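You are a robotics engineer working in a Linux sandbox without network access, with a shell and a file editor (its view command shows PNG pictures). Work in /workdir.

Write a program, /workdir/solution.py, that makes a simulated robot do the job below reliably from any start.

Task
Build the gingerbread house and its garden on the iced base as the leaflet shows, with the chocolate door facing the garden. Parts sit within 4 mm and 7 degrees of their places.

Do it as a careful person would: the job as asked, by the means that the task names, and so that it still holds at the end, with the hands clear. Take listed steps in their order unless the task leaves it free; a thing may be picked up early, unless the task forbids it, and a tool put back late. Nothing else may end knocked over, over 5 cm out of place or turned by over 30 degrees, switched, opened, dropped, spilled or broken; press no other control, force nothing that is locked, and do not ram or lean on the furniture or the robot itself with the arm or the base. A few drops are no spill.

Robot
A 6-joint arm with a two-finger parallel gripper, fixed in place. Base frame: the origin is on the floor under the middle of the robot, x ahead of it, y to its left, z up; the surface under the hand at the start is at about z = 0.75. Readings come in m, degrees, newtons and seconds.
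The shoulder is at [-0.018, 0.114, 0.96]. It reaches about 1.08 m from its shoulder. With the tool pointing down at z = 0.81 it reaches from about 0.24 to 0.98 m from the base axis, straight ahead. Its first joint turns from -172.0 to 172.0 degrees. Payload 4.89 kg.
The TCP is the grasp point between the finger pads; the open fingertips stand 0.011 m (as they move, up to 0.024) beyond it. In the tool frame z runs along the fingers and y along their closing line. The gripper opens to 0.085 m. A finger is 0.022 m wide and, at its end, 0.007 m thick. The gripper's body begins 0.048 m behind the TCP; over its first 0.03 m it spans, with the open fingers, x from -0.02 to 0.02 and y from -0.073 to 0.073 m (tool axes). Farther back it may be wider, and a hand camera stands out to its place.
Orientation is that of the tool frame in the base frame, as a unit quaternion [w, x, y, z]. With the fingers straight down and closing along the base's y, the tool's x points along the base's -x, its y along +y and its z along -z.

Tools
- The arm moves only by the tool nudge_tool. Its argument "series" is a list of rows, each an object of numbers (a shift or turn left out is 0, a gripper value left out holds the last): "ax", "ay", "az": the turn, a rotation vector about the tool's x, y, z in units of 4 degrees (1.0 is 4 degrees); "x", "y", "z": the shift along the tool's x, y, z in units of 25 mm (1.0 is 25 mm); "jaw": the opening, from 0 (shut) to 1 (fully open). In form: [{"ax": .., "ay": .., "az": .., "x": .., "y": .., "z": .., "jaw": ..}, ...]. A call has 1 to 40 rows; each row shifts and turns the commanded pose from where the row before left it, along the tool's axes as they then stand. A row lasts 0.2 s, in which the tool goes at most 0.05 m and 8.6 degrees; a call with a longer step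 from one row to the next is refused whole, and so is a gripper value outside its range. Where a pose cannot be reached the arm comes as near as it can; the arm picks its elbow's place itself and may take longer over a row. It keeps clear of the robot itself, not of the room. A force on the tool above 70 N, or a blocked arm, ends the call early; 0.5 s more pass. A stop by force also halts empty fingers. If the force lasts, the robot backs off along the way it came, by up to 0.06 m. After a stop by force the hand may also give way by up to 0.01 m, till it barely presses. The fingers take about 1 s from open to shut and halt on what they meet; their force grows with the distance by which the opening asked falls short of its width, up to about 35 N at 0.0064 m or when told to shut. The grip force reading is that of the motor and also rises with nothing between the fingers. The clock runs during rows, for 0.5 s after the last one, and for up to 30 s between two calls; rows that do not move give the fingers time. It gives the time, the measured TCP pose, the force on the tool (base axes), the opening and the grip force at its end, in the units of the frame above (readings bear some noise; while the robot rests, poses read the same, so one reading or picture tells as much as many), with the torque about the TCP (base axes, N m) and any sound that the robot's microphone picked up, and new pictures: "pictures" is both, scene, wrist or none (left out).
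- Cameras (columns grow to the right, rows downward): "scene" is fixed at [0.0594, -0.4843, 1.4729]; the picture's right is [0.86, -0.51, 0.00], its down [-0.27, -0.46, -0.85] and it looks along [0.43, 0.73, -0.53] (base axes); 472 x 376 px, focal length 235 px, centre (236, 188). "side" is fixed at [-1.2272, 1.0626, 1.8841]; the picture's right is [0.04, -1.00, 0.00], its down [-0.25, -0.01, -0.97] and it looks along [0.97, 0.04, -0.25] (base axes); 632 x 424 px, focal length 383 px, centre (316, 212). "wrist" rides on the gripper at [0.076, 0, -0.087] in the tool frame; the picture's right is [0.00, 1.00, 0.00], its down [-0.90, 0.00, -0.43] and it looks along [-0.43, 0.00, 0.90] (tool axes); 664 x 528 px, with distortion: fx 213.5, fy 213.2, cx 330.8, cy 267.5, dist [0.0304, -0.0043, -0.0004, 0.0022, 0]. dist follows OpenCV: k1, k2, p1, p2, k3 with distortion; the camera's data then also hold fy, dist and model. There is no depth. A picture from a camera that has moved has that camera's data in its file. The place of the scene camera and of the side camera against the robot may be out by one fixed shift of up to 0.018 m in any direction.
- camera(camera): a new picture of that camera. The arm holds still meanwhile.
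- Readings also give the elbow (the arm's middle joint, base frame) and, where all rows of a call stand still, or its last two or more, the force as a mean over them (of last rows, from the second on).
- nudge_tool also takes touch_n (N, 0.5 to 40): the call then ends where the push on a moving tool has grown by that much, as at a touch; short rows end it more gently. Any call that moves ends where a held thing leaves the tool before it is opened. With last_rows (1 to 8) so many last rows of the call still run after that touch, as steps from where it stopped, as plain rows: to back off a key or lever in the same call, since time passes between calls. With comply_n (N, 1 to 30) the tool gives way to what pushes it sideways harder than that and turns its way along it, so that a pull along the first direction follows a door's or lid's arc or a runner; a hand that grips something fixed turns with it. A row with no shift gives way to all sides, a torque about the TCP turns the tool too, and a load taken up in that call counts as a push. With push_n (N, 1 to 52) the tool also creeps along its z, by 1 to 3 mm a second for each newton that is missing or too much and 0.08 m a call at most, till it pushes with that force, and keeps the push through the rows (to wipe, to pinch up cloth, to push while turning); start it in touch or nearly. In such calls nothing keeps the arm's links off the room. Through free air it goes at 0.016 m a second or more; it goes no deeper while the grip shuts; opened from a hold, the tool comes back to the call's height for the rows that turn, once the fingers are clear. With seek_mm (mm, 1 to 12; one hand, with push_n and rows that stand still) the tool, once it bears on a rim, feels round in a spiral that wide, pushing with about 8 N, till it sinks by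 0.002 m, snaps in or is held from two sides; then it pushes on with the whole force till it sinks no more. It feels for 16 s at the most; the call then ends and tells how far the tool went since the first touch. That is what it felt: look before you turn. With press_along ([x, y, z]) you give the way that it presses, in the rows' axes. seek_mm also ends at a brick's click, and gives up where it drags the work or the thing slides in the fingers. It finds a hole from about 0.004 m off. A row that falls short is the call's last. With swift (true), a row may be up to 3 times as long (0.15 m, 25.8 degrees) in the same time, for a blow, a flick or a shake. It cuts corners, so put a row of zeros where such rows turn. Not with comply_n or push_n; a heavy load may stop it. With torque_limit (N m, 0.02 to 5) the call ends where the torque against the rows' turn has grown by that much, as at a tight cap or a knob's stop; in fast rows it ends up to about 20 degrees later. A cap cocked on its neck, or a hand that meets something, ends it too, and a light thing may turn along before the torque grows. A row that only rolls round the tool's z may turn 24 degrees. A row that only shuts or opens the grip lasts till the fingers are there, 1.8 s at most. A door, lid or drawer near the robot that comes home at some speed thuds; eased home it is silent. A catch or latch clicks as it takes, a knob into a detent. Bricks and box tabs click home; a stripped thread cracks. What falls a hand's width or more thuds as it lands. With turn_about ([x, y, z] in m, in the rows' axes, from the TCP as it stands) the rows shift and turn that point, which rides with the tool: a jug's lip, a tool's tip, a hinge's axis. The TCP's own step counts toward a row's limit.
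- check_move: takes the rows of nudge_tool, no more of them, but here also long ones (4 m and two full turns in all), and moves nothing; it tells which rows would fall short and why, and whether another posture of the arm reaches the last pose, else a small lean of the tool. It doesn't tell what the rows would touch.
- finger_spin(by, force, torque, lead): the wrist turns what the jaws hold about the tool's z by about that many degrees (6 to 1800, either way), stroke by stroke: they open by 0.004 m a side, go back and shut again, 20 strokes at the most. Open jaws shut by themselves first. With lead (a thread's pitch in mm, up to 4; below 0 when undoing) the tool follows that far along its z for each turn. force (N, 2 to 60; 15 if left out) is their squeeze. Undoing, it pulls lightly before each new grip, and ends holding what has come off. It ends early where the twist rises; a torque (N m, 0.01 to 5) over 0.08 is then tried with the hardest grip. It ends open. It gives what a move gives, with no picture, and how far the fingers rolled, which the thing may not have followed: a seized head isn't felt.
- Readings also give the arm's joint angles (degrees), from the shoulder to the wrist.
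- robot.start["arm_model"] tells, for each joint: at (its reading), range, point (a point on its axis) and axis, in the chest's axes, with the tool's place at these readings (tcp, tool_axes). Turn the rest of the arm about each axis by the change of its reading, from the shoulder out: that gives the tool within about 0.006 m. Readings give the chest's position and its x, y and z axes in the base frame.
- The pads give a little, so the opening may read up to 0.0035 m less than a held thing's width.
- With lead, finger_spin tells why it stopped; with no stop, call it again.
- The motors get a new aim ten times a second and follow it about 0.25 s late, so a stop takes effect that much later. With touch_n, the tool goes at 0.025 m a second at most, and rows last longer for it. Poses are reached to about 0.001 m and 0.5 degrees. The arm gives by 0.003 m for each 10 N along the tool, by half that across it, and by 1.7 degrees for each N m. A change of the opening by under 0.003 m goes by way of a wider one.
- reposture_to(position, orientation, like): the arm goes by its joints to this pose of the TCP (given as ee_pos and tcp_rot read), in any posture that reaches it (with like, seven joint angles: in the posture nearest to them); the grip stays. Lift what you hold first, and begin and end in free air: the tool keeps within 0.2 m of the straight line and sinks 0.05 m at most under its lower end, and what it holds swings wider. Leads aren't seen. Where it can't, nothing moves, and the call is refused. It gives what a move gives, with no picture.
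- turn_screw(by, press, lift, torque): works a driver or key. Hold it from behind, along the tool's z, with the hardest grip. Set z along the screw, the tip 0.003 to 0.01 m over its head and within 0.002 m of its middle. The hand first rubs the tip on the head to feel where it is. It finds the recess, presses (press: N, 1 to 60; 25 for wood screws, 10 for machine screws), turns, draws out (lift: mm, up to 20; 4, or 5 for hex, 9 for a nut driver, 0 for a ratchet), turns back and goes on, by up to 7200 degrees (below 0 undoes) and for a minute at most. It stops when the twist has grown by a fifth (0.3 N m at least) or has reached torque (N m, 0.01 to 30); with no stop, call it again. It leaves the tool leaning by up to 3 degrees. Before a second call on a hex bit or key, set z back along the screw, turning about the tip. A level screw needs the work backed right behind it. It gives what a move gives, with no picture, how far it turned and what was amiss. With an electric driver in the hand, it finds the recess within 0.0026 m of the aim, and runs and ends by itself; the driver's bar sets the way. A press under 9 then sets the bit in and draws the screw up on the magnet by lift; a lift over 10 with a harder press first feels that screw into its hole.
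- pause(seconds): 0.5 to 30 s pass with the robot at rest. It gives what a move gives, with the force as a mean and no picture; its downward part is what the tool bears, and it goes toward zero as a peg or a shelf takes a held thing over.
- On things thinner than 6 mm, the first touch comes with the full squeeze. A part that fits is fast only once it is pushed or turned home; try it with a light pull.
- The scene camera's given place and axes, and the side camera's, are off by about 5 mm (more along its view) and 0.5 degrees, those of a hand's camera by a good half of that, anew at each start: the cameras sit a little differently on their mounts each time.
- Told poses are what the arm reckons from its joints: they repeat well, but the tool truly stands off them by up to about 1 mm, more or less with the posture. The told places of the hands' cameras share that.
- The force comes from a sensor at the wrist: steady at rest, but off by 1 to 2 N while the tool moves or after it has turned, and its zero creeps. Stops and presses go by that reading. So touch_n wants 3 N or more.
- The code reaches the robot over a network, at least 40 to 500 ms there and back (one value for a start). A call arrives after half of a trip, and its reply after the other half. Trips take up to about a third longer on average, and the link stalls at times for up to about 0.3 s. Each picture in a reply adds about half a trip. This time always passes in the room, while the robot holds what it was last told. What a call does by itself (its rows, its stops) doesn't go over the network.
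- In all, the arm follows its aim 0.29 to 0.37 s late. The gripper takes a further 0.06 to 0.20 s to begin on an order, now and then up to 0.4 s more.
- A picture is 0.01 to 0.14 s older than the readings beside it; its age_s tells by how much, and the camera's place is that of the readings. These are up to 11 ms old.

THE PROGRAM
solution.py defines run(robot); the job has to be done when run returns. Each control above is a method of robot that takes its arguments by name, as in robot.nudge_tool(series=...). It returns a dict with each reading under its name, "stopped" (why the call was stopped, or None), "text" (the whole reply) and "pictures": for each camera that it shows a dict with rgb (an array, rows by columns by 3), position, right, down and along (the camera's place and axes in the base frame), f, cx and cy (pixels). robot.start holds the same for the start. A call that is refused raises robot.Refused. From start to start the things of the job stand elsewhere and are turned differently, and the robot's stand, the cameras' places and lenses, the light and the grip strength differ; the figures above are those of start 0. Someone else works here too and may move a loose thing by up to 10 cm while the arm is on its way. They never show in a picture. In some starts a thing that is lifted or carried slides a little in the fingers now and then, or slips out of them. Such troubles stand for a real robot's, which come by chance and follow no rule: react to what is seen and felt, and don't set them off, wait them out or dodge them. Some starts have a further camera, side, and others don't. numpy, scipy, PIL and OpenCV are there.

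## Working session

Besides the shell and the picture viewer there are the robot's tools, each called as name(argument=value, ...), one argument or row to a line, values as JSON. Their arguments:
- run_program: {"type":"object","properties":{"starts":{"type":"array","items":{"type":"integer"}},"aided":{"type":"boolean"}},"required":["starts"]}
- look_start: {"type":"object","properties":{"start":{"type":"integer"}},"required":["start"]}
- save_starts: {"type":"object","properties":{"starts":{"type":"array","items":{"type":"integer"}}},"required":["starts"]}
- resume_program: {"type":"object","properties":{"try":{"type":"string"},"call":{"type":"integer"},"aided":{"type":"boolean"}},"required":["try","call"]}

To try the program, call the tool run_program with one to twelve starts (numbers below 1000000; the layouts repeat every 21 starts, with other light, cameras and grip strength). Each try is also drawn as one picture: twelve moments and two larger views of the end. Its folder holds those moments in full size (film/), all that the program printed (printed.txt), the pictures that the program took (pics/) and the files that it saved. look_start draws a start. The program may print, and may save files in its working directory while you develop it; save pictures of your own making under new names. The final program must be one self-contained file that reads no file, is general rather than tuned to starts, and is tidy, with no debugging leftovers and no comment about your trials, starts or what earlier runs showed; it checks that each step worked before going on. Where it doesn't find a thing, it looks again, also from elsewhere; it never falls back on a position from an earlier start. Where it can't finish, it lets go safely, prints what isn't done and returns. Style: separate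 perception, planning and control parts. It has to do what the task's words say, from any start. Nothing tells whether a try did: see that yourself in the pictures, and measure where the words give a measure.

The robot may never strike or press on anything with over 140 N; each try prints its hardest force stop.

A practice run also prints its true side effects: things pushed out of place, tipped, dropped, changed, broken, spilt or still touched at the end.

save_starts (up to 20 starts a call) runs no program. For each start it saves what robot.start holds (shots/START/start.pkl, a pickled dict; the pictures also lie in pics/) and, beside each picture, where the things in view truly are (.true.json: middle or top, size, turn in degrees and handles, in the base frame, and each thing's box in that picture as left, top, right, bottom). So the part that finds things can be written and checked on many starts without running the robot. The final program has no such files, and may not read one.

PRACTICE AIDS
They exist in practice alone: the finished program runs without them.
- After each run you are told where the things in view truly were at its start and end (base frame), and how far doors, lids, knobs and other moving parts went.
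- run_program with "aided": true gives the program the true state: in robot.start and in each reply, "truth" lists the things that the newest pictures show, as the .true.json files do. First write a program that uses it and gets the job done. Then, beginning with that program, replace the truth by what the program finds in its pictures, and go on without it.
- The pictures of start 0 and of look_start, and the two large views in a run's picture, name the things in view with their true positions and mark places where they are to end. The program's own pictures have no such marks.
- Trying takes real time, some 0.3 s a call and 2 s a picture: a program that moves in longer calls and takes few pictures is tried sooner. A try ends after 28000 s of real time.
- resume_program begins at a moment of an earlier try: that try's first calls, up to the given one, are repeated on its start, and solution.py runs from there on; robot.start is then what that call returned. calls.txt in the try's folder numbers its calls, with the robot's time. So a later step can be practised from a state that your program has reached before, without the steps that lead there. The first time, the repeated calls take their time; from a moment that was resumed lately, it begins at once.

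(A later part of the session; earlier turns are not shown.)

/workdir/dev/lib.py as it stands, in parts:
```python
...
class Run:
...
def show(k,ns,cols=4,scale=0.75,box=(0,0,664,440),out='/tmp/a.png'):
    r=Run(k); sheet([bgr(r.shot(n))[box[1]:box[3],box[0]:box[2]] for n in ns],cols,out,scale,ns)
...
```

run_program(
  starts=[0],
)

```text
start 0: the program ran to its end; ended at 223 s after 87 calls; force stops 0; side effects: house tree0 broken; house fence0 broken; house pop1 broken; picture: runs/008_start0/film.png
truly, at the start (base frame, m): gingerbread wall middle [0.481, 0.389, 0.794], turned -135.0 degrees; door gable middle [0.413, 0.457, 0.808], turned -135.0 degrees; roof panel middle [0.354, 0.283, 0.772], turned 135.0 degrees; biscuit tree middle [0.735, 0.134, 0.799], turned -135.0 degrees; biscuit fence middle [0.803, 0.067, 0.78], turned -135.0 degrees; cake pop middle [0.686, 0.091, 0.766], turned -84.0 degrees; gingerbread wall middle [0.449, 0.421, 0.794], turned -135.0 degrees; plain gable middle [0.378, 0.491, 0.808], turned -135.0 degrees; roof panel middle [0.265, 0.371, 0.772], turned 135.0 degrees; biscuit tree middle [0.767, 0.103, 0.799], turned -135.0 degrees; biscuit fence middle [0.834, 0.035, 0.78], turned -135.0 degrees; cake pop middle [0.732, -0.011, 0.791], turned 135.0 degrees; candy stick middle [0.654, -0.046, 0.77], turned 45.0 degrees; iced base middle [0.569, 0.223, 0.767], turned -45.0 degrees; gingerbread leaflet middle [0.763, 0.476, 0.883], turned -41.0 degrees; grey pastry board middle [0.555, 0.209, 0.761], turned -45.0 degrees
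truly, at the end (base frame, m): gingerbread wall middle [0.481, 0.389, 0.794], turned -135.0 degrees; door gable middle [0.413, 0.457, 0.808], turned -135.0 degrees; roof panel middle [0.353, 0.283, 0.772], turned 135.0 degrees; biscuit tree middle [-14.213, 2.051, -59.959], turned -135.0 degrees; biscuit fence middle [-14.92, 2.758, -59.978], turned -135.0 degrees; cake pop middle [0.686, 0.09, 0.766], turned -84.0 degrees; gingerbread wall middle [0.449, 0.421, 0.794], turned -135.0 degrees; plain gable middle [0.378, 0.491, 0.808], turned -135.0 degrees; roof panel middle [0.265, 0.371, 0.772], turned 135.0 degrees; biscuit tree middle [0.767, 0.103, 0.799], turned -135.0 degrees; biscuit fence middle [0.834, 0.035, 0.78], turned -135.0 degrees; candy stick middle [0.654, -0.046, 0.77], turned 45.0 degrees; iced base middle [0.569, 0.223, 0.767], turned -45.0 degrees; grey pastry board middle [0.555, 0.209, 0.761], turned -45.0 degrees
tree 0.5 0.0084 0.1 0.0084 0.1 False False
tree 1 0.008 2.9 0.008 2.9 False False
tree 1.5 0.008 6.8 0.008 6.8 False False
tree 2 0.008 7.5 0.008 7.5 False False
tree 2.5 0.0105 20.4 0.0105 20.4 True True
fence 1 0.008 3.0 0.008 3.0 False False
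fence 2 0.008 6.8 0.008 6.8 False False
fence 2.5 0.0111 21.5 0.0111 21.5 True True
pop 0.5 0.0235 0.3 0.0235 0.5 False False
pop 1 0.0235 0.7 0.0235 0.4 False False
pop 1.5 0.0229 0.5 0.0229 0.7 False False
pop 2 0.0225 0.6 0.0225 1.1 False False
pop 2.5 0.0212 0.0 0.0212 0.0 False False
pop 3 0.0212 0.1 0.0212 0.0 False False
pop 4 0.0204 0.1 0.0204 0.1 False False
pop 5 0.0185 2.9 0.0185 1.8 False False
pop 6 0.0189 2.1 0.0189 2.0 False False
roof 0 0.0229 1.5 0.0225 0.7 False False
roof 1 0.0221 4.3 0.0221 4.3 False False
roof 1.5 0.0216 6.0 0.0216 6.8 False False
roof 2 0.0216 7.2 0.0216 7.7 False False
roof 2.5 0.0216 8.7 0.0216 8.3 False False
roof 3 0.0216 11.1 0.0216 10.4 False False
roof 3.5 0.0216 10.9 0.0216 11.0 False False
roof 4 0.0212 14.7 0.0212 14.4 False False
roof 5 0.0212 19.3 0.0212 18.5 False False
roof 6 0.0212 19.6 0.0212 19.6 False False
```

```bash
cd /workdir/dev; grep -n "heard" ../runs/008_start0/log.txt | cut -c1-160; python3 - <<'E'
from lib import *
r=Run(8); print(r.pics)
for n in range(24,40): c=r.calls[n]; print(n,c['time'],c['args'].get('series',[{}])[0].get('jaw',0)*85,c['width'],c['gripper_force'],c['wrist_force'])
show(8,r.pics[5:13]+r.pics[14:15]+r.pics[-3:],6,1.0,(170,170,500,400))
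E
```

```text
19:  #16 t40.4 nudge1 [ 179.45   55.00   58.57] h90 F[-0.7, -0.4, 0.6] w0.0105 g20.4  mean force: [-0.58, -0.55, 0.74] heard: crash
27:  #24 t55.2 nudge1 [ 274.20   55.42   31.57] h90 F[-0.3, -0.4, 1.1] w0.0111 g21.5  mean force: [-0.45, -0.47, 1.01] heard: crash
[1, 2, 3, 4, 5, 30, 33, 36, 39, 42, 45, 48, 51, 54, 59, 62, 65, 68, 71, 74, 77, 80, 83, 86]
24 55.2 5.499999999999999 0.0111 21.5 [-0.3, -0.4, 1.1]
25 56.8 14.999999999999998 0.0151 0.4 [0.0, -1.0, 2.3]
26 59.3 36.0 0.0363 0.0 [-0.2, -0.6, 0.8]
27 61.7 0 0.0363 0.0 [-0.8, -0.3, 1.1]
28 63.0 23.499999999999996 0.0235 0.3 [-0.7, -0.2, 1.1]
29 67.9 0 0.0235 0.5 [-0.4, -0.3, 1.2]
30 69.2 31.0 0.0313 0.1 [-0.3, -0.3, 1.1]
31 70.8 23.0 0.0235 0.7 [-0.3, -0.2, 0.9]
32 75.6 0 0.0235 0.4 [-0.4, -0.4, 1.2]
33 76.9 31.0 0.0315 0.1 [-0.2, -0.6, 0.9]
34 78.5 22.499999999999996 0.0229 0.5 [-0.4, -0.6, 1.2]
35 83.2 0 0.0229 0.7 [-0.1, -0.4, 1.0]
36 84.6 31.0 0.0309 0.0 [-0.4, -0.3, 0.6]
37 86.4 21.999999999999996 0.0225 0.6 [-0.3, -0.5, 1.0]
38 91.2 0 0.0225 1.1 [-0.3, -0.5, 1.0]
39 92.5 31.0 0.0309 0.1 [-0.3, -0.7, 0.7]
```

View /tmp/a.png

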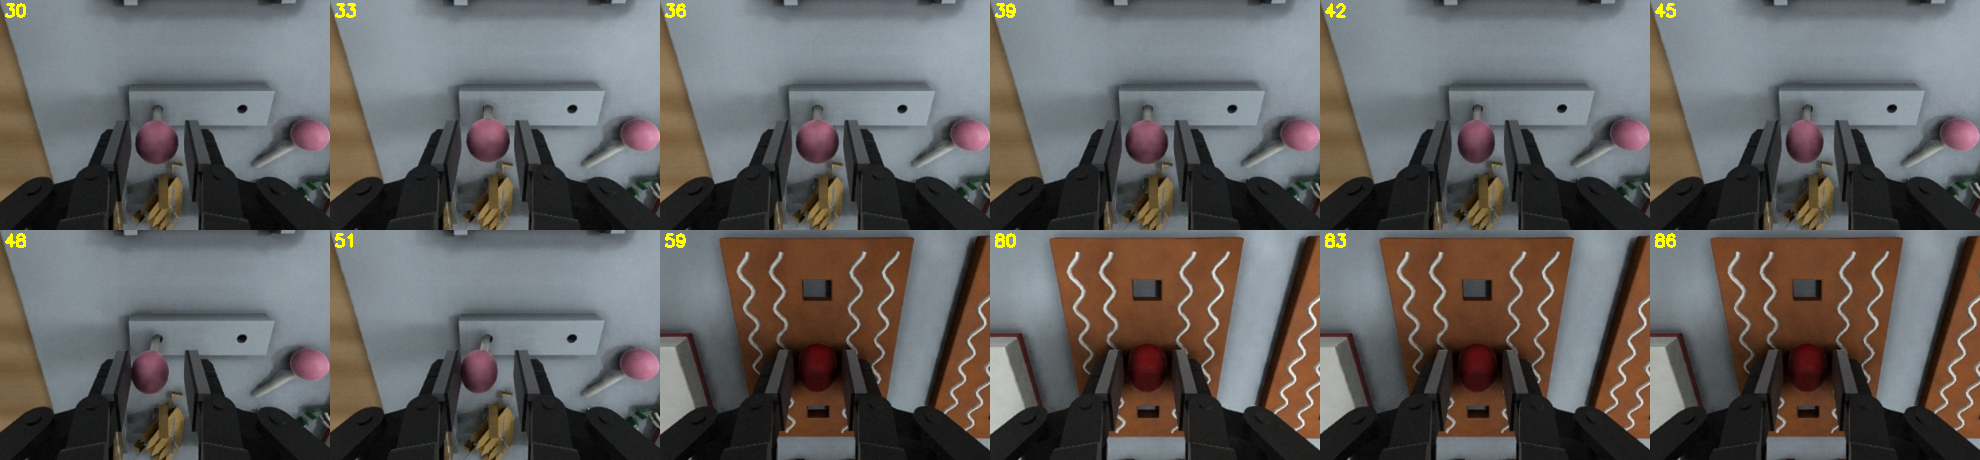

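```bash
cd /workdir && ls && ls runs dev src && wc -l src/* dev/* && cat src/00* src/10_geometry.py src/20_kit.py
```

```text
__pycache__
dev
pics
runs
shots
solution.py
src
start0
dev:
build.sh
cam0.py
ctl0.py
fitbase.py
lib.py
mont.py

runs:
002_start20
003_start0
004_start0
005_start0
006_start0
007_start0
008_start0

src:
10_geometry.py
20_kit.py
30_perception.py
50_control.py
60_job.py
90_debug.py
  150 src/10_geometry.py
   63 src/20_kit.py
  197 src/30_perception.py
   82 src/50_control.py
   43 src/60_job.py
   43 src/90_debug.py
    4 dev/build.sh
   27 dev/cam0.py
   32 dev/ctl0.py
   56 dev/fitbase.py
   44 dev/lib.py
   13 dev/mont.py
  754 total
"""Builds the gingerbread house and its garden on the iced base.

Parts: geometry, kit model, perception, planning, control, job.
Poses are 4x4 matrices, lengths are metres and angles degrees.  The kit frame has its origin in the
middle of the iced top, z up, and the garden on its -y side.
"""
import itertools

import cv2
import numpy as np
from scipy.ndimage import gaussian_filter1d
from scipy.optimize import least_squares
from scipy.spatial.transform import Rotation

MM = 0.001


# ======================================================================================== geometry

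def shift(x=0.0, y=0.0, z=0.0):
    T = np.eye(4)
    T[:3, 3] = x, y, z
    return T


def turn(x=0.0, y=0.0, z=0.0):
    """The pose that turns by this rotation vector."""
    T = np.eye(4)
    T[:3, :3] = cv2.Rodrigues(np.radians([x, y, z]))[0]
    return T


def step(v):
    """The pose for six numbers: a shift in millimetres and a rotation vector."""
    return shift(*np.multiply(v[:3], MM)) @ turn(*v[3:])


def rotvec(T):
    return Rotation.from_matrix(T[:3, :3]).as_rotvec(degrees=True)


def inv(T):
    return np.linalg.inv(T)


def apply(T, points):
    return np.asarray(points) @ T[:3, :3].T + T[:3, 3]


def unit(v):
    return v / (np.linalg.norm(v, axis=-1, keepdims=True) + 1e-12)


def wrap(angle, around=0.0):
    return (angle - around + 180.0) % 360.0 - 180.0 + around


def bearing(v):
    return float(np.degrees(np.arctan2(v[1], v[0])))


def swing(a, b):
    """The shortest turn that takes direction a to direction b."""
    axis = np.cross(a, b)
    return turn(*unit(axis) * np.degrees(np.arctan2(np.linalg.norm(axis), np.dot(a, b))))


def angle_between(a, b):
    return float(np.degrees(np.arccos(np.clip(np.dot(unit(a), unit(b)), -1, 1))))


def cross2(a, b):
    return a[..., 0] * b[..., 1] - a[..., 1] * b[..., 0]


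class Prism:
    """An outline (x, z) drawn out from y = near to y = far, all in millimetres, set at `frame`."""

    def __init__(self, outline, near, far, frame=np.eye(4)):
        corners = np.array(outline, float) * MM
        if cross2(corners, np.roll(corners, -1, 0)).sum() < 0:
            corners = corners[::-1]
        self.corners, self.sides = corners, np.roll(corners, -1, 0) - corners
        self.near, self.far = sorted((near * MM, far * MM))
        self.frame, self.into = frame, inv(frame)

    def covers(self, q):
        """Whether the points (x, z) lie within the outline."""
        a, d = self.corners - q[:, None], self.sides
        straddles = (a[..., 1] > 0) != (a[..., 1] + d[:, 1] > 0)
        return (straddles & (cross2(a, d) * d[:, 1] > 0)).sum(1) % 2 == 1

    def blocks(self, points, eye):
        """Whether the prism lies between each point and the eye."""
        p = apply(self.into, points)
        d = apply(self.into, eye) - p
        t = (np.array([self.near, self.far]) - p[:, 1:2]) / (d[:, 1:2] + 1e-12)
        t0, t1 = np.maximum(t.min(1), 0), np.minimum(t.max(1), 1)
        start, way = (p + t0[:, None] * d)[:, ::2], ((t1 - t0)[:, None] * d)[:, None, ::2]
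        a = self.corners - start[:, None]
        det = cross2(way, self.sides) + 1e-18
        s, u = cross2(a, self.sides) / det, cross2(a, way) / det
        return (t1 > t0) & (((s > 0) & (s < 1) & (u >= 0) & (u < 1)).any(1) | self.covers(start))

    def distance(self, points):
        """How far the points are from the prism (0 inside)."""
        p = apply(self.into, points)
        a = p[:, None, ::2] - self.corners
        t = np.clip((a * self.sides).sum(2) / (self.sides ** 2).sum(1), 0, 1)
        flat = np.linalg.norm(a - t[..., None] * self.sides, axis=2).min(1) * ~self.covers(p[:, ::2])
        return np.hypot(flat, np.maximum(0, np.maximum(self.near - p[:, 1], p[:, 1] - self.far)))

    def edges(self, spacing=3 * MM):
        """Samples on the sharp edges: points, directions and outward normals."""
        lift = lambda q, y: np.array([q[0], y, q[1]])
        normals = unit(self.sides[:, ::-1] * [1, -1])
        lines = []
        for i, (a, side, n) in enumerate(zip(self.corners, self.sides, normals)):
            lines.append((lift(a, self.near), lift(a + side, self.near), lift(n, -1)))
            lines.append((lift(a, self.far), lift(a + side, self.far), lift(n, 1)))
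            if cross2(normals[i - 1], n) > 0.4:
                lines.append((lift(a, self.near), lift(a, self.far), lift(n + normals[i - 1], 0)))
        rows = []
        for a, b, n in lines:
            count = int(np.linalg.norm(b - a) / spacing + 0.6)
            rows += [(a + (b - a) * (k + 1) / (count + 1), unit(b - a), unit(n)) for k in range(count)]
        points, along, out = np.array(rows).transpose(1, 0, 2)
        return apply(self.frame, points), along @ self.frame[:3, :3].T, out @ self.frame[:3, :3].T


LYING = np.eye(4)[[0, 2, 1, 3]]      # frame of a prism with outline (x, y), drawn along z
SIDEWAYS = np.eye(4)[[1, 0, 2, 3]]   # frame of a prism with outline (y, z), drawn along x


def mirrored(half):
    return list(half) + [(-x, z) for x, z in reversed(half) if x]


def oblong(x, y, width, length):
    return [(x + i * width / 2, y + j * length / 2) for i, j in ((-1, -1), (1, -1), (1, 1), (-1, 1))]


def ring(x, y, diameter, count=16):
    angles = np.arange(count) * 2 * np.pi / count
    return [(x + diameter / 2 * np.cos(a), y + diameter / 2 * np.sin(a)) for a in angles]


def block(x, y, width, length, bottom, top):
    return Prism(oblong(x, y, width, length), bottom, top, LYING)


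# ======================================================================================= kit model

BASE_HEIGHT = 0.776                  # of the iced top over the floor, roughly
BOARD, TABLE = -18 * MM, -26 * MM    # in the kit frame
SLOT_DEPTH = 10 * MM
PITCH = 38.0                         # of the roof

BASE_SLOTS = [oblong(side * x, y, width, length) for side in (-1, 1)
              for x, y, width, length in ((43, 40, 9.1, 126.6), (86, -50, 21.6, 9.1), (62, -103, 61.6, 9.1))]
BASE_HOLES = [ring(side * 36, -58, 6.8, 8) for side in (-1, 1)]
BASE_PATH = [ring(0, -28 - 24 * k, 15.9) for k in range(4)]
BASE = block(0, 0, 240, 250, -18, 0)


class Shape:
    """A rigid thing made of prisms."""

    def __init__(self, name, prisms):
        self.name, self.prisms = name, prisms
        self.points, self.along, self.out = (np.vstack(a) for a in zip(*(p.edges() for p in prisms)))


def plate(name, half_outline):
    return Shape(name, [Prism(mirrored(half_outline), -4, 4)])


def on_slope(down, up):
    """The point of a gable that is `down` its slope from the apex and `up` off that slope."""
    c, s = np.cos(np.radians(PITCH)), np.sin(np.radians(PITCH))
    return down * c + up * s, 101 - down * s + up * c


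WALL = plate("wall", [(61, 0), (62.5, 1.5), (62.5, 73), (50, 73), (47.7, 70), (47.7, 38), (38.3, 38), (38.3, 70),
                      (36, 73)])
GABLE = plate("gable", [(36, 0), (38.3, 3), (38.3, 28), (47.7, 28), (47.7, 3), (50, 0), (62.5, 0), (62.5, 52.2),
                        on_slope(53, 0), on_slope(53, 8), on_slope(51, 11), on_slope(43, 11), on_slope(41, 8),
                        on_slope(41, 0), (0, 101)])
TREE = plate("tree", [(10, 0), (10, 18), (26, 18), (13, 39.5), (20, 39.5), (8, 60), (14, 60), (0, 82)])
FENCE = plate("fence", [(30, 0), (30, 45)])
ROOF = Shape("roof", [block(0, 0, 92, 136, 0, 8), Prism(ring(0, 0, 22), 8, 28, LYING)])
CANDY = Shape("candy stick", [Prism(ring(0, 0, 12), -65, 65)])


def fingertip(opening):
    """How far the fingertips stand beyond the TCP."""
    return np.sqrt(0.0575 ** 2 - (opening / 2 - 0.0057) ** 2) - 0.033


def gripper(opening):
    """The prisms of the gripper in the tool frame."""
    h, t = opening / 2 / MM, fingertip(opening) / MM
    knuckle = np.interp(opening, [0, 0.04, 0.085], [55, 61, 62]), np.interp(opening, [0, 0.085], [-63, -87])
    finger = [(h, t), (h + 8, t), (h + 14, t - 22), (h + 15, t - 37), (h, t - 37)]
    joint = [(h, t - 37), (h + 20, t - 37), (h + 32, t - 47), (knuckle[0] + 7, knuckle[1] + 3),
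             (knuckle[0] + 5, knuckle[1] - 7), (20, -90), (7, -78), (h, t - 50)]
    link = [(h + 1, t - 40), (h + 14, t - 40), (20, -78), (7, -78)]
    prisms = [block(0, 0, 75, 75, -140, -66), block(0, 0, 38, 36, -66, -50)]
    for side in (-1, 1):
        for outline, half in ((finger, 11), (joint, 14), (link, 19.5)):
            prisms.append(Prism([(side * y, z) for y, z in outline], -half, half, SIDEWAYS))
    return prisms
cat: 'src/00*': No such file or directory
```

```bash
cd /workdir && cat src/30_perception.py src/50_control.py
```

```text
# ====================================================================================== perception

CAMERA_MOUNT = shift(0.076, 0, -0.087) @ turn(y=-25.5) @ turn(z=90)


def reading_pose(reply):
    w, x, y, z = reply["tcp_rot"]
    T = shift(*reply["ee_pos"])
    T[:3, :3] = Rotation.from_quat([x, y, z, w]).as_matrix()
    return T


class Shot:
    """A wrist picture with the tool's pose and the opening at which it was taken."""

    def __init__(self, reply, mount=CAMERA_MOUNT):
        picture = reply["pictures"]["wrist"]
        self.rgb = np.asarray(picture["rgb"], np.float32)
        self.focal = np.array([picture["f"], picture.get("fy", picture["f"])])
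        self.centre = np.array([picture["cx"], picture["cy"]])
        self.distortion = np.asarray(picture.get("dist", np.zeros(5)), float)
        axes = Rotation.from_matrix(np.array([picture[k] for k in ("right", "down", "along")]).T).as_matrix()
        self.tool = shift(*reply["ee_pos"])
        self.tool[:3, :3] = axes @ CAMERA_MOUNT[:3, :3].T
        self.mount, self.opening = mount, reply["width"]

    @property
    def camera(self):
        return self.tool @ self.mount

    def project(self, points, camera=None):
        q = apply(inv(self.camera if camera is None else camera), points)
        depth = np.maximum(q[..., 2], 0.3 * np.abs(q[..., :2]).max(-1) + 1e-6)
        x, y = q[..., 0] / depth, q[..., 1] / depth
        k1, k2, p1, p2, k3 = self.distortion
        r = np.minimum(x * x + y * y, 4.5)
        gain = 1 + r * (k1 + r * (k2 + r * k3))
        return np.stack([x * gain + 2 * p1 * x * y + p2 * (r + 2 * x * x),
                         y * gain + 2 * p2 * x * y + p1 * (r + 2 * y * y)], -1) * self.focal + self.centre

    def rays(self, pixels):
        """Unit directions of view through the pixels, in the robot's frame."""
        flat = (np.reshape(pixels, (-1, 1, 2)) - self.centre) / self.focal
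        flat = cv2.undistortPoints(flat, np.eye(3), self.distortion)[:, 0]
        return unit(np.c_[flat, np.ones(len(flat))]) @ self.camera[:3, :3].T

    def sample(self, pixels, image=None, smooth=cv2.INTER_LINEAR):
        grid = np.asarray(pixels, np.float32)
        flat = grid.reshape(-1, grid.shape[-2], 2)
        values = cv2.remap(self.rgb if image is None else image, flat, None, smooth, borderMode=cv2.BORDER_REPLICATE)
        return values.reshape(grid.shape[:-1] + values.shape[2:])

    def framed(self, pixels, margin=5):
        return ((pixels > margin) & (pixels < np.array(self.rgb.shape[1::-1]) - 1 - margin)).all(-1)

    def gripper_mask(self, margin=3):
        mask = np.zeros(self.rgb.shape[:2], np.uint8)
        for prism in gripper(self.opening):
            corners = [(x, y, z) for x, z in prism.corners for y in (prism.near, prism.far)]
            pixels = self.project(apply(prism.frame, corners), self.mount)
            cv2.fillConvexPoly(mask, cv2.convexHull(np.round(pixels).astype(np.int32)), 1)
        return cv2.dilate(mask, np.ones((2 * margin + 1,) * 2, np.uint8))

    def sees(self, points, things=()):
        """Which points show in the picture, past the gripper and the things, given as (shape, pose)."""
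        seen = self.framed(self.project(points))
        prisms = [(p, self.tool) for p in gripper(self.opening)]
        for prism, at in prisms + [(p, at) for shape, at in things for p in shape.prisms]:
            if seen.any():
                into = inv(at)
                seen[seen] = ~prism.blocks(apply(into, points[seen]), apply(into, self.camera[:3, 3]))
        return seen

    def normals(self, points, along):
        """Pixels of edge samples, and unit normals of the edges in the picture."""
        pixels = self.project(points)
        tangent = unit(self.project(points + along * 0.1 * MM) - pixels)
        return pixels, tangent[:, ::-1] * [-1, 1]

    def find_edges(self, pixels, normals, reach, rising=False):
        """Where the clearest edge lies along each normal, and how strong it is."""
        steps = np.arange(-reach - 2, reach + 2.01, 0.25)
        line = pixels[:, None] + normals[:, None] * steps[:, None]
        tangent = (normals[:, ::-1] * [1, -1])[:, None]
        profile = np.mean([self.sample(line + k * tangent, smooth=cv2.INTER_CUBIC) for k in (-1, 0, 1)], 0)
        slope = 4 * gaussian_filter1d(profile, 2, axis=1, order=1)
        strength = slope.mean(2) if rising else np.sqrt((slope ** 2).mean(2))
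        peaks = (strength[:, 1:-1] >= strength[:, :-2]) & (strength[:, 1:-1] > strength[:, 2:])
        merit = peaks * strength[:, 1:-1] * (np.abs(steps[1:-1]) <= reach) / (1 + (steps[1:-1] / reach) ** 2)
        rows, i = np.arange(len(pixels)), merit.argmax(1) + 1
        a, b, c = (strength[rows, i + k] for k in (-1, 0, 1))
        offset = steps[i] + 0.25 * np.clip((a - c) / (2 * (a - 2 * b + c) - 1e-9), -1, 1)
        return pixels + normals * offset[:, None], np.where(merit.max(1) > 0, b, 0)


def base_edges():
    """Samples on the edges of the iced top: points, directions, and normals toward the icing."""
    rows = []
    rims = [(o, 0, 1) for o in BASE_SLOTS + BASE_HOLES] + [(o, 0.8, 1) for o in BASE_PATH]
    for outline, height, sign in rims + [(oblong(0, 0, 240.2, 250.2), 0, -1)]:
        corners = np.c_[outline, np.full(len(outline), height)] * MM
        for a, b in zip(corners, np.roll(corners, -1, 0)):
            count, along = max(1, int(np.linalg.norm(b - a) / (4 * MM))), unit(b - a)
            rows += [(a + (b - a) * (k + 1) / (count + 1), along, sign * np.cross(along, [0, 0, 1]))
                     for k in range(count)]
    return np.array(rows).transpose(1, 0, 2)


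BASE_EDGES = base_edges()


def match_base(shot, kit, reach, things=()):
    """Edge points of the iced top in the kit frame, the pixels where they were found, their normals,
    and the share of the visible ones that were found."""
    points, along, toward_icing = BASE_EDGES
    seen = shot.sees(apply(kit, points), things)
    if seen.sum() < 10:
        return points[:0], np.zeros((0, 2)), np.zeros((0, 2)), 0.0
    placed = apply(kit, points[seen])
    pixels, normals = shot.normals(placed, along[seen] @ kit[:3, :3].T)
    icing = shot.project(placed + toward_icing[seen] @ kit[:3, :3].T * 0.1 * MM) - pixels
    normals *= np.sign((icing * normals).sum(1))[:, None]
    found, strength = shot.find_edges(pixels, normals, reach, rising=True)
    good = strength > 4
    return points[seen][good], found[good], normals[good], good.mean()


def spot_base(shot):
    """A rough pose of the iced base from its pattern of slots, and how well that matched (0 to 1)."""
    cell, half, size = 2.5 * MM, 0.55, 150
    axis = np.arange(-half, half, cell)
    x, y = np.meshgrid(axis + shot.tool[0, 3], axis + shot.tool[1, 3])
    pixels = shot.project(np.dstack([x, y, np.full_like(x, BASE_HEIGHT)]))
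    seen = shot.framed(pixels) & (shot.sample(pixels, shot.gripper_mask(), cv2.INTER_NEAREST) == 0)
    grey = shot.sample(pixels).min(2)
    around = cv2.morphologyEx(grey, cv2.MORPH_CLOSE, np.ones((9, 9), np.uint8))
    dark = np.clip((around - grey) / (around + 20), 0, 0.4) * seen
    dark = cv2.GaussianBlur(dark * np.clip(around / np.percentile(around[seen], 98), 0, 1) ** 2, (0, 0), 1.5)
    dark = dark.astype(np.float32) + np.random.default_rng(0).normal(0, 0.01, dark.shape).astype(np.float32)
    best = (0.0, None)
    for yaw in range(0, 360, 3):
        pattern = np.zeros((size, size), np.float32)
        for outline in BASE_SLOTS + BASE_HOLES + BASE_PATH:
            corners = np.array(outline) * MM @ turn(z=yaw)[:2, :2].T / cell + size / 2
            cv2.fillPoly(pattern, [np.round(corners * 16).astype(np.int32)], 1.0, shift=4)
        cut = size // 2 - 55
        pattern = cv2.GaussianBlur(pattern, (0, 0), 1.5)[cut:-cut, cut:-cut]
        _, score, _, (column, row) = cv2.minMaxLoc(cv2.matchTemplate(dark, pattern, cv2.TM_CCOEFF_NORMED))
        if score > best[0]:
            best = score, shift(x[0, column + 55], y[row + 55, 0], BASE_HEIGHT) @ turn(z=yaw)
    return best[1], best[0]


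def calibrate(shots, kit):
    """Fits the base's pose and the camera's mount to several shots; also gives the share of edges that fit."""
    def unpack(v):
        poses = [shot.tool @ step(v[10 + 6 * i:16 + 6 * i]) @ CAMERA_MOUNT @ step(v[4:10])
                 for i, shot in enumerate(shots)]
        return kit @ step([*v[:3], 0, 0, v[3]]), poses

    def misfit(v):
        at, cameras = unpack(v)
        return np.concatenate([((shot.project(apply(at, points), camera) - found) * normals).sum(1)
                               for shot, camera, (points, found, normals, _) in zip(shots, cameras, matches)])

    spread = np.array([50, 50, 20, 10] + [6] * 3 + [0.6] * 3 + ([0.3] * 3 + [0.05] * 3) * len(shots))
    v = np.zeros(len(spread))
    own = [register(shot, kit, (10, 6, 3, 2), 20, 3)[0] for shot in shots]
    matches = [match_base(shot, at, 2) for shot, at in zip(shots, own)]
    v = solve(misfit, v, spread, 5.0)
    v = solve(misfit, v, spread, 0.5)
    share = (np.abs(misfit(v)) < 0.7).mean() * np.mean([m[3] for m in matches])
    return unpack(v)[0], CAMERA_MOUNT @ step(v[4:10]), share


def solve(misfit, start, spread, softness):
    """Robust least squares on pixel misfits, with each unknown held toward zero by its spread."""
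    def residuals(v):
        r = misfit(v)
        return np.r_[np.sign(r) * softness * np.sqrt(np.log1p((r / softness) ** 2)), v / spread]

    return least_squares(residuals, start, x_scale=spread, max_nfev=25).x


def register(shot, kit, reaches=(4, 2, 1.5), slack=1.5, twist=0.15, things=()):
    """The base's pose as this shot shows it, and the number of edge points that bear it out."""
    v, r = np.zeros(6), np.zeros(0)
    for reach in reaches:
        points, found, normals, _ = match_base(shot, kit @ step(v), reach, things)
        if len(points) < 30:
            return kit, 0
        misfit = lambda v: ((shot.project(apply(kit @ step(v), points)) - found) * normals).sum(1)
        v = solve(misfit, v, np.array([slack] * 3 + [min(twist, 0.3)] * 2 + [twist]), reach / 4)
        r = misfit(v)
    return kit @ step(v), int((np.abs(r) < 0.7).sum())


# ========================================================================================= control

FULL_OPENING = 0.085
DOWN = turn(y=180)


def hand(x, y, z, heading, lean=0.0):
    """A tool pose.  The camera looks toward `heading`; `lean` swings the fingers that way."""
    return shift(x, y, z) @ turn(z=heading) @ turn(y=-lean) @ DOWN


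def split_turn(T):
    """A tool orientation as a tilt (rotation vector) and a heading that the last joint can reach."""
    tilt = swing([0, 0, -1], T[:3, 2])
    return rotvec(tilt), wrap(bearing(-(inv(tilt) @ T)[:3, 0]), bearing(T[:3, 3]) - 13)


class Arm:
    """Moves the tool through poses in the robot's frame and keeps the newest readings."""

    def __init__(self, robot):
        self.robot, self.reply = robot, robot.start
        self.goal = self.pose

    @property
    def pose(self):
        return reading_pose(self.reply)

    @property
    def opening(self):
        return self.reply["width"]

    @property
    def force(self):
        return np.array(self.reply["wrist_force"])

    def path(self, poses, stride, swivel):
        """Poses a row apart on straight lines from the commanded pose through the given ones."""
        path = [self.goal]
        for end in poses:
            start = path[-1]
            (tilt0, heading0), (tilt1, heading1) = split_turn(start), split_turn(end)
            way = end[:3, 3] - start[:3, 3]
            angle = np.hypot(np.linalg.norm(tilt1 - tilt0), heading1 - heading0)
            count = max(1, int(np.ceil(max(np.linalg.norm(way) / stride, angle / swivel))))
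            for t in np.arange(1, count + 1) / count:
                path.append(shift(*start[:3, 3] + t * way) @ turn(*tilt0 + t * (tilt1 - tilt0))
                            @ turn(z=heading0 + t * (heading1 - heading0)) @ DOWN)
        return path

    @staticmethod
    def rows(path):
        steps = (inv(a) @ b for a, b in zip(path, path[1:]))
        return [dict(zip(("x", "y", "z", "ax", "ay", "az"), map(float, np.r_[d[:3, 3] / 0.025, rotvec(d) / 4])))
                for d in steps]

    def move(self, *poses, stride=0.04, swivel=7.5, opening=None, look=False, **options):
        """Goes through the poses; tells whether the last one was reached without a stop."""
        path = self.path(poses, stride, swivel)
        rows = self.rows(path + path[-1:] * 2)
        if opening is not None:
            rows[0]["jaw"] = float(min(1.0, opening / FULL_OPENING))
        while rows:
            now, rows = rows[:40], rows[40:]
            if look and not rows:
                options["pictures"] = "wrist"
            self.reply = self.robot.nudge_tool(series=now, **options)
            if self.reply["stopped"]:
                self.goal = self.pose
                return False
        self.goal = path[-1]
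        return True

    def grip(self, opening, look=False):
        options = {"pictures": "wrist"} if look else {}
        self.reply = self.robot.nudge_tool(series=[{"jaw": float(min(1.0, opening / FULL_OPENING))}], **options)

    def snap(self):
        self.reply = self.robot.camera(camera="wrist")
        return self.reply
```

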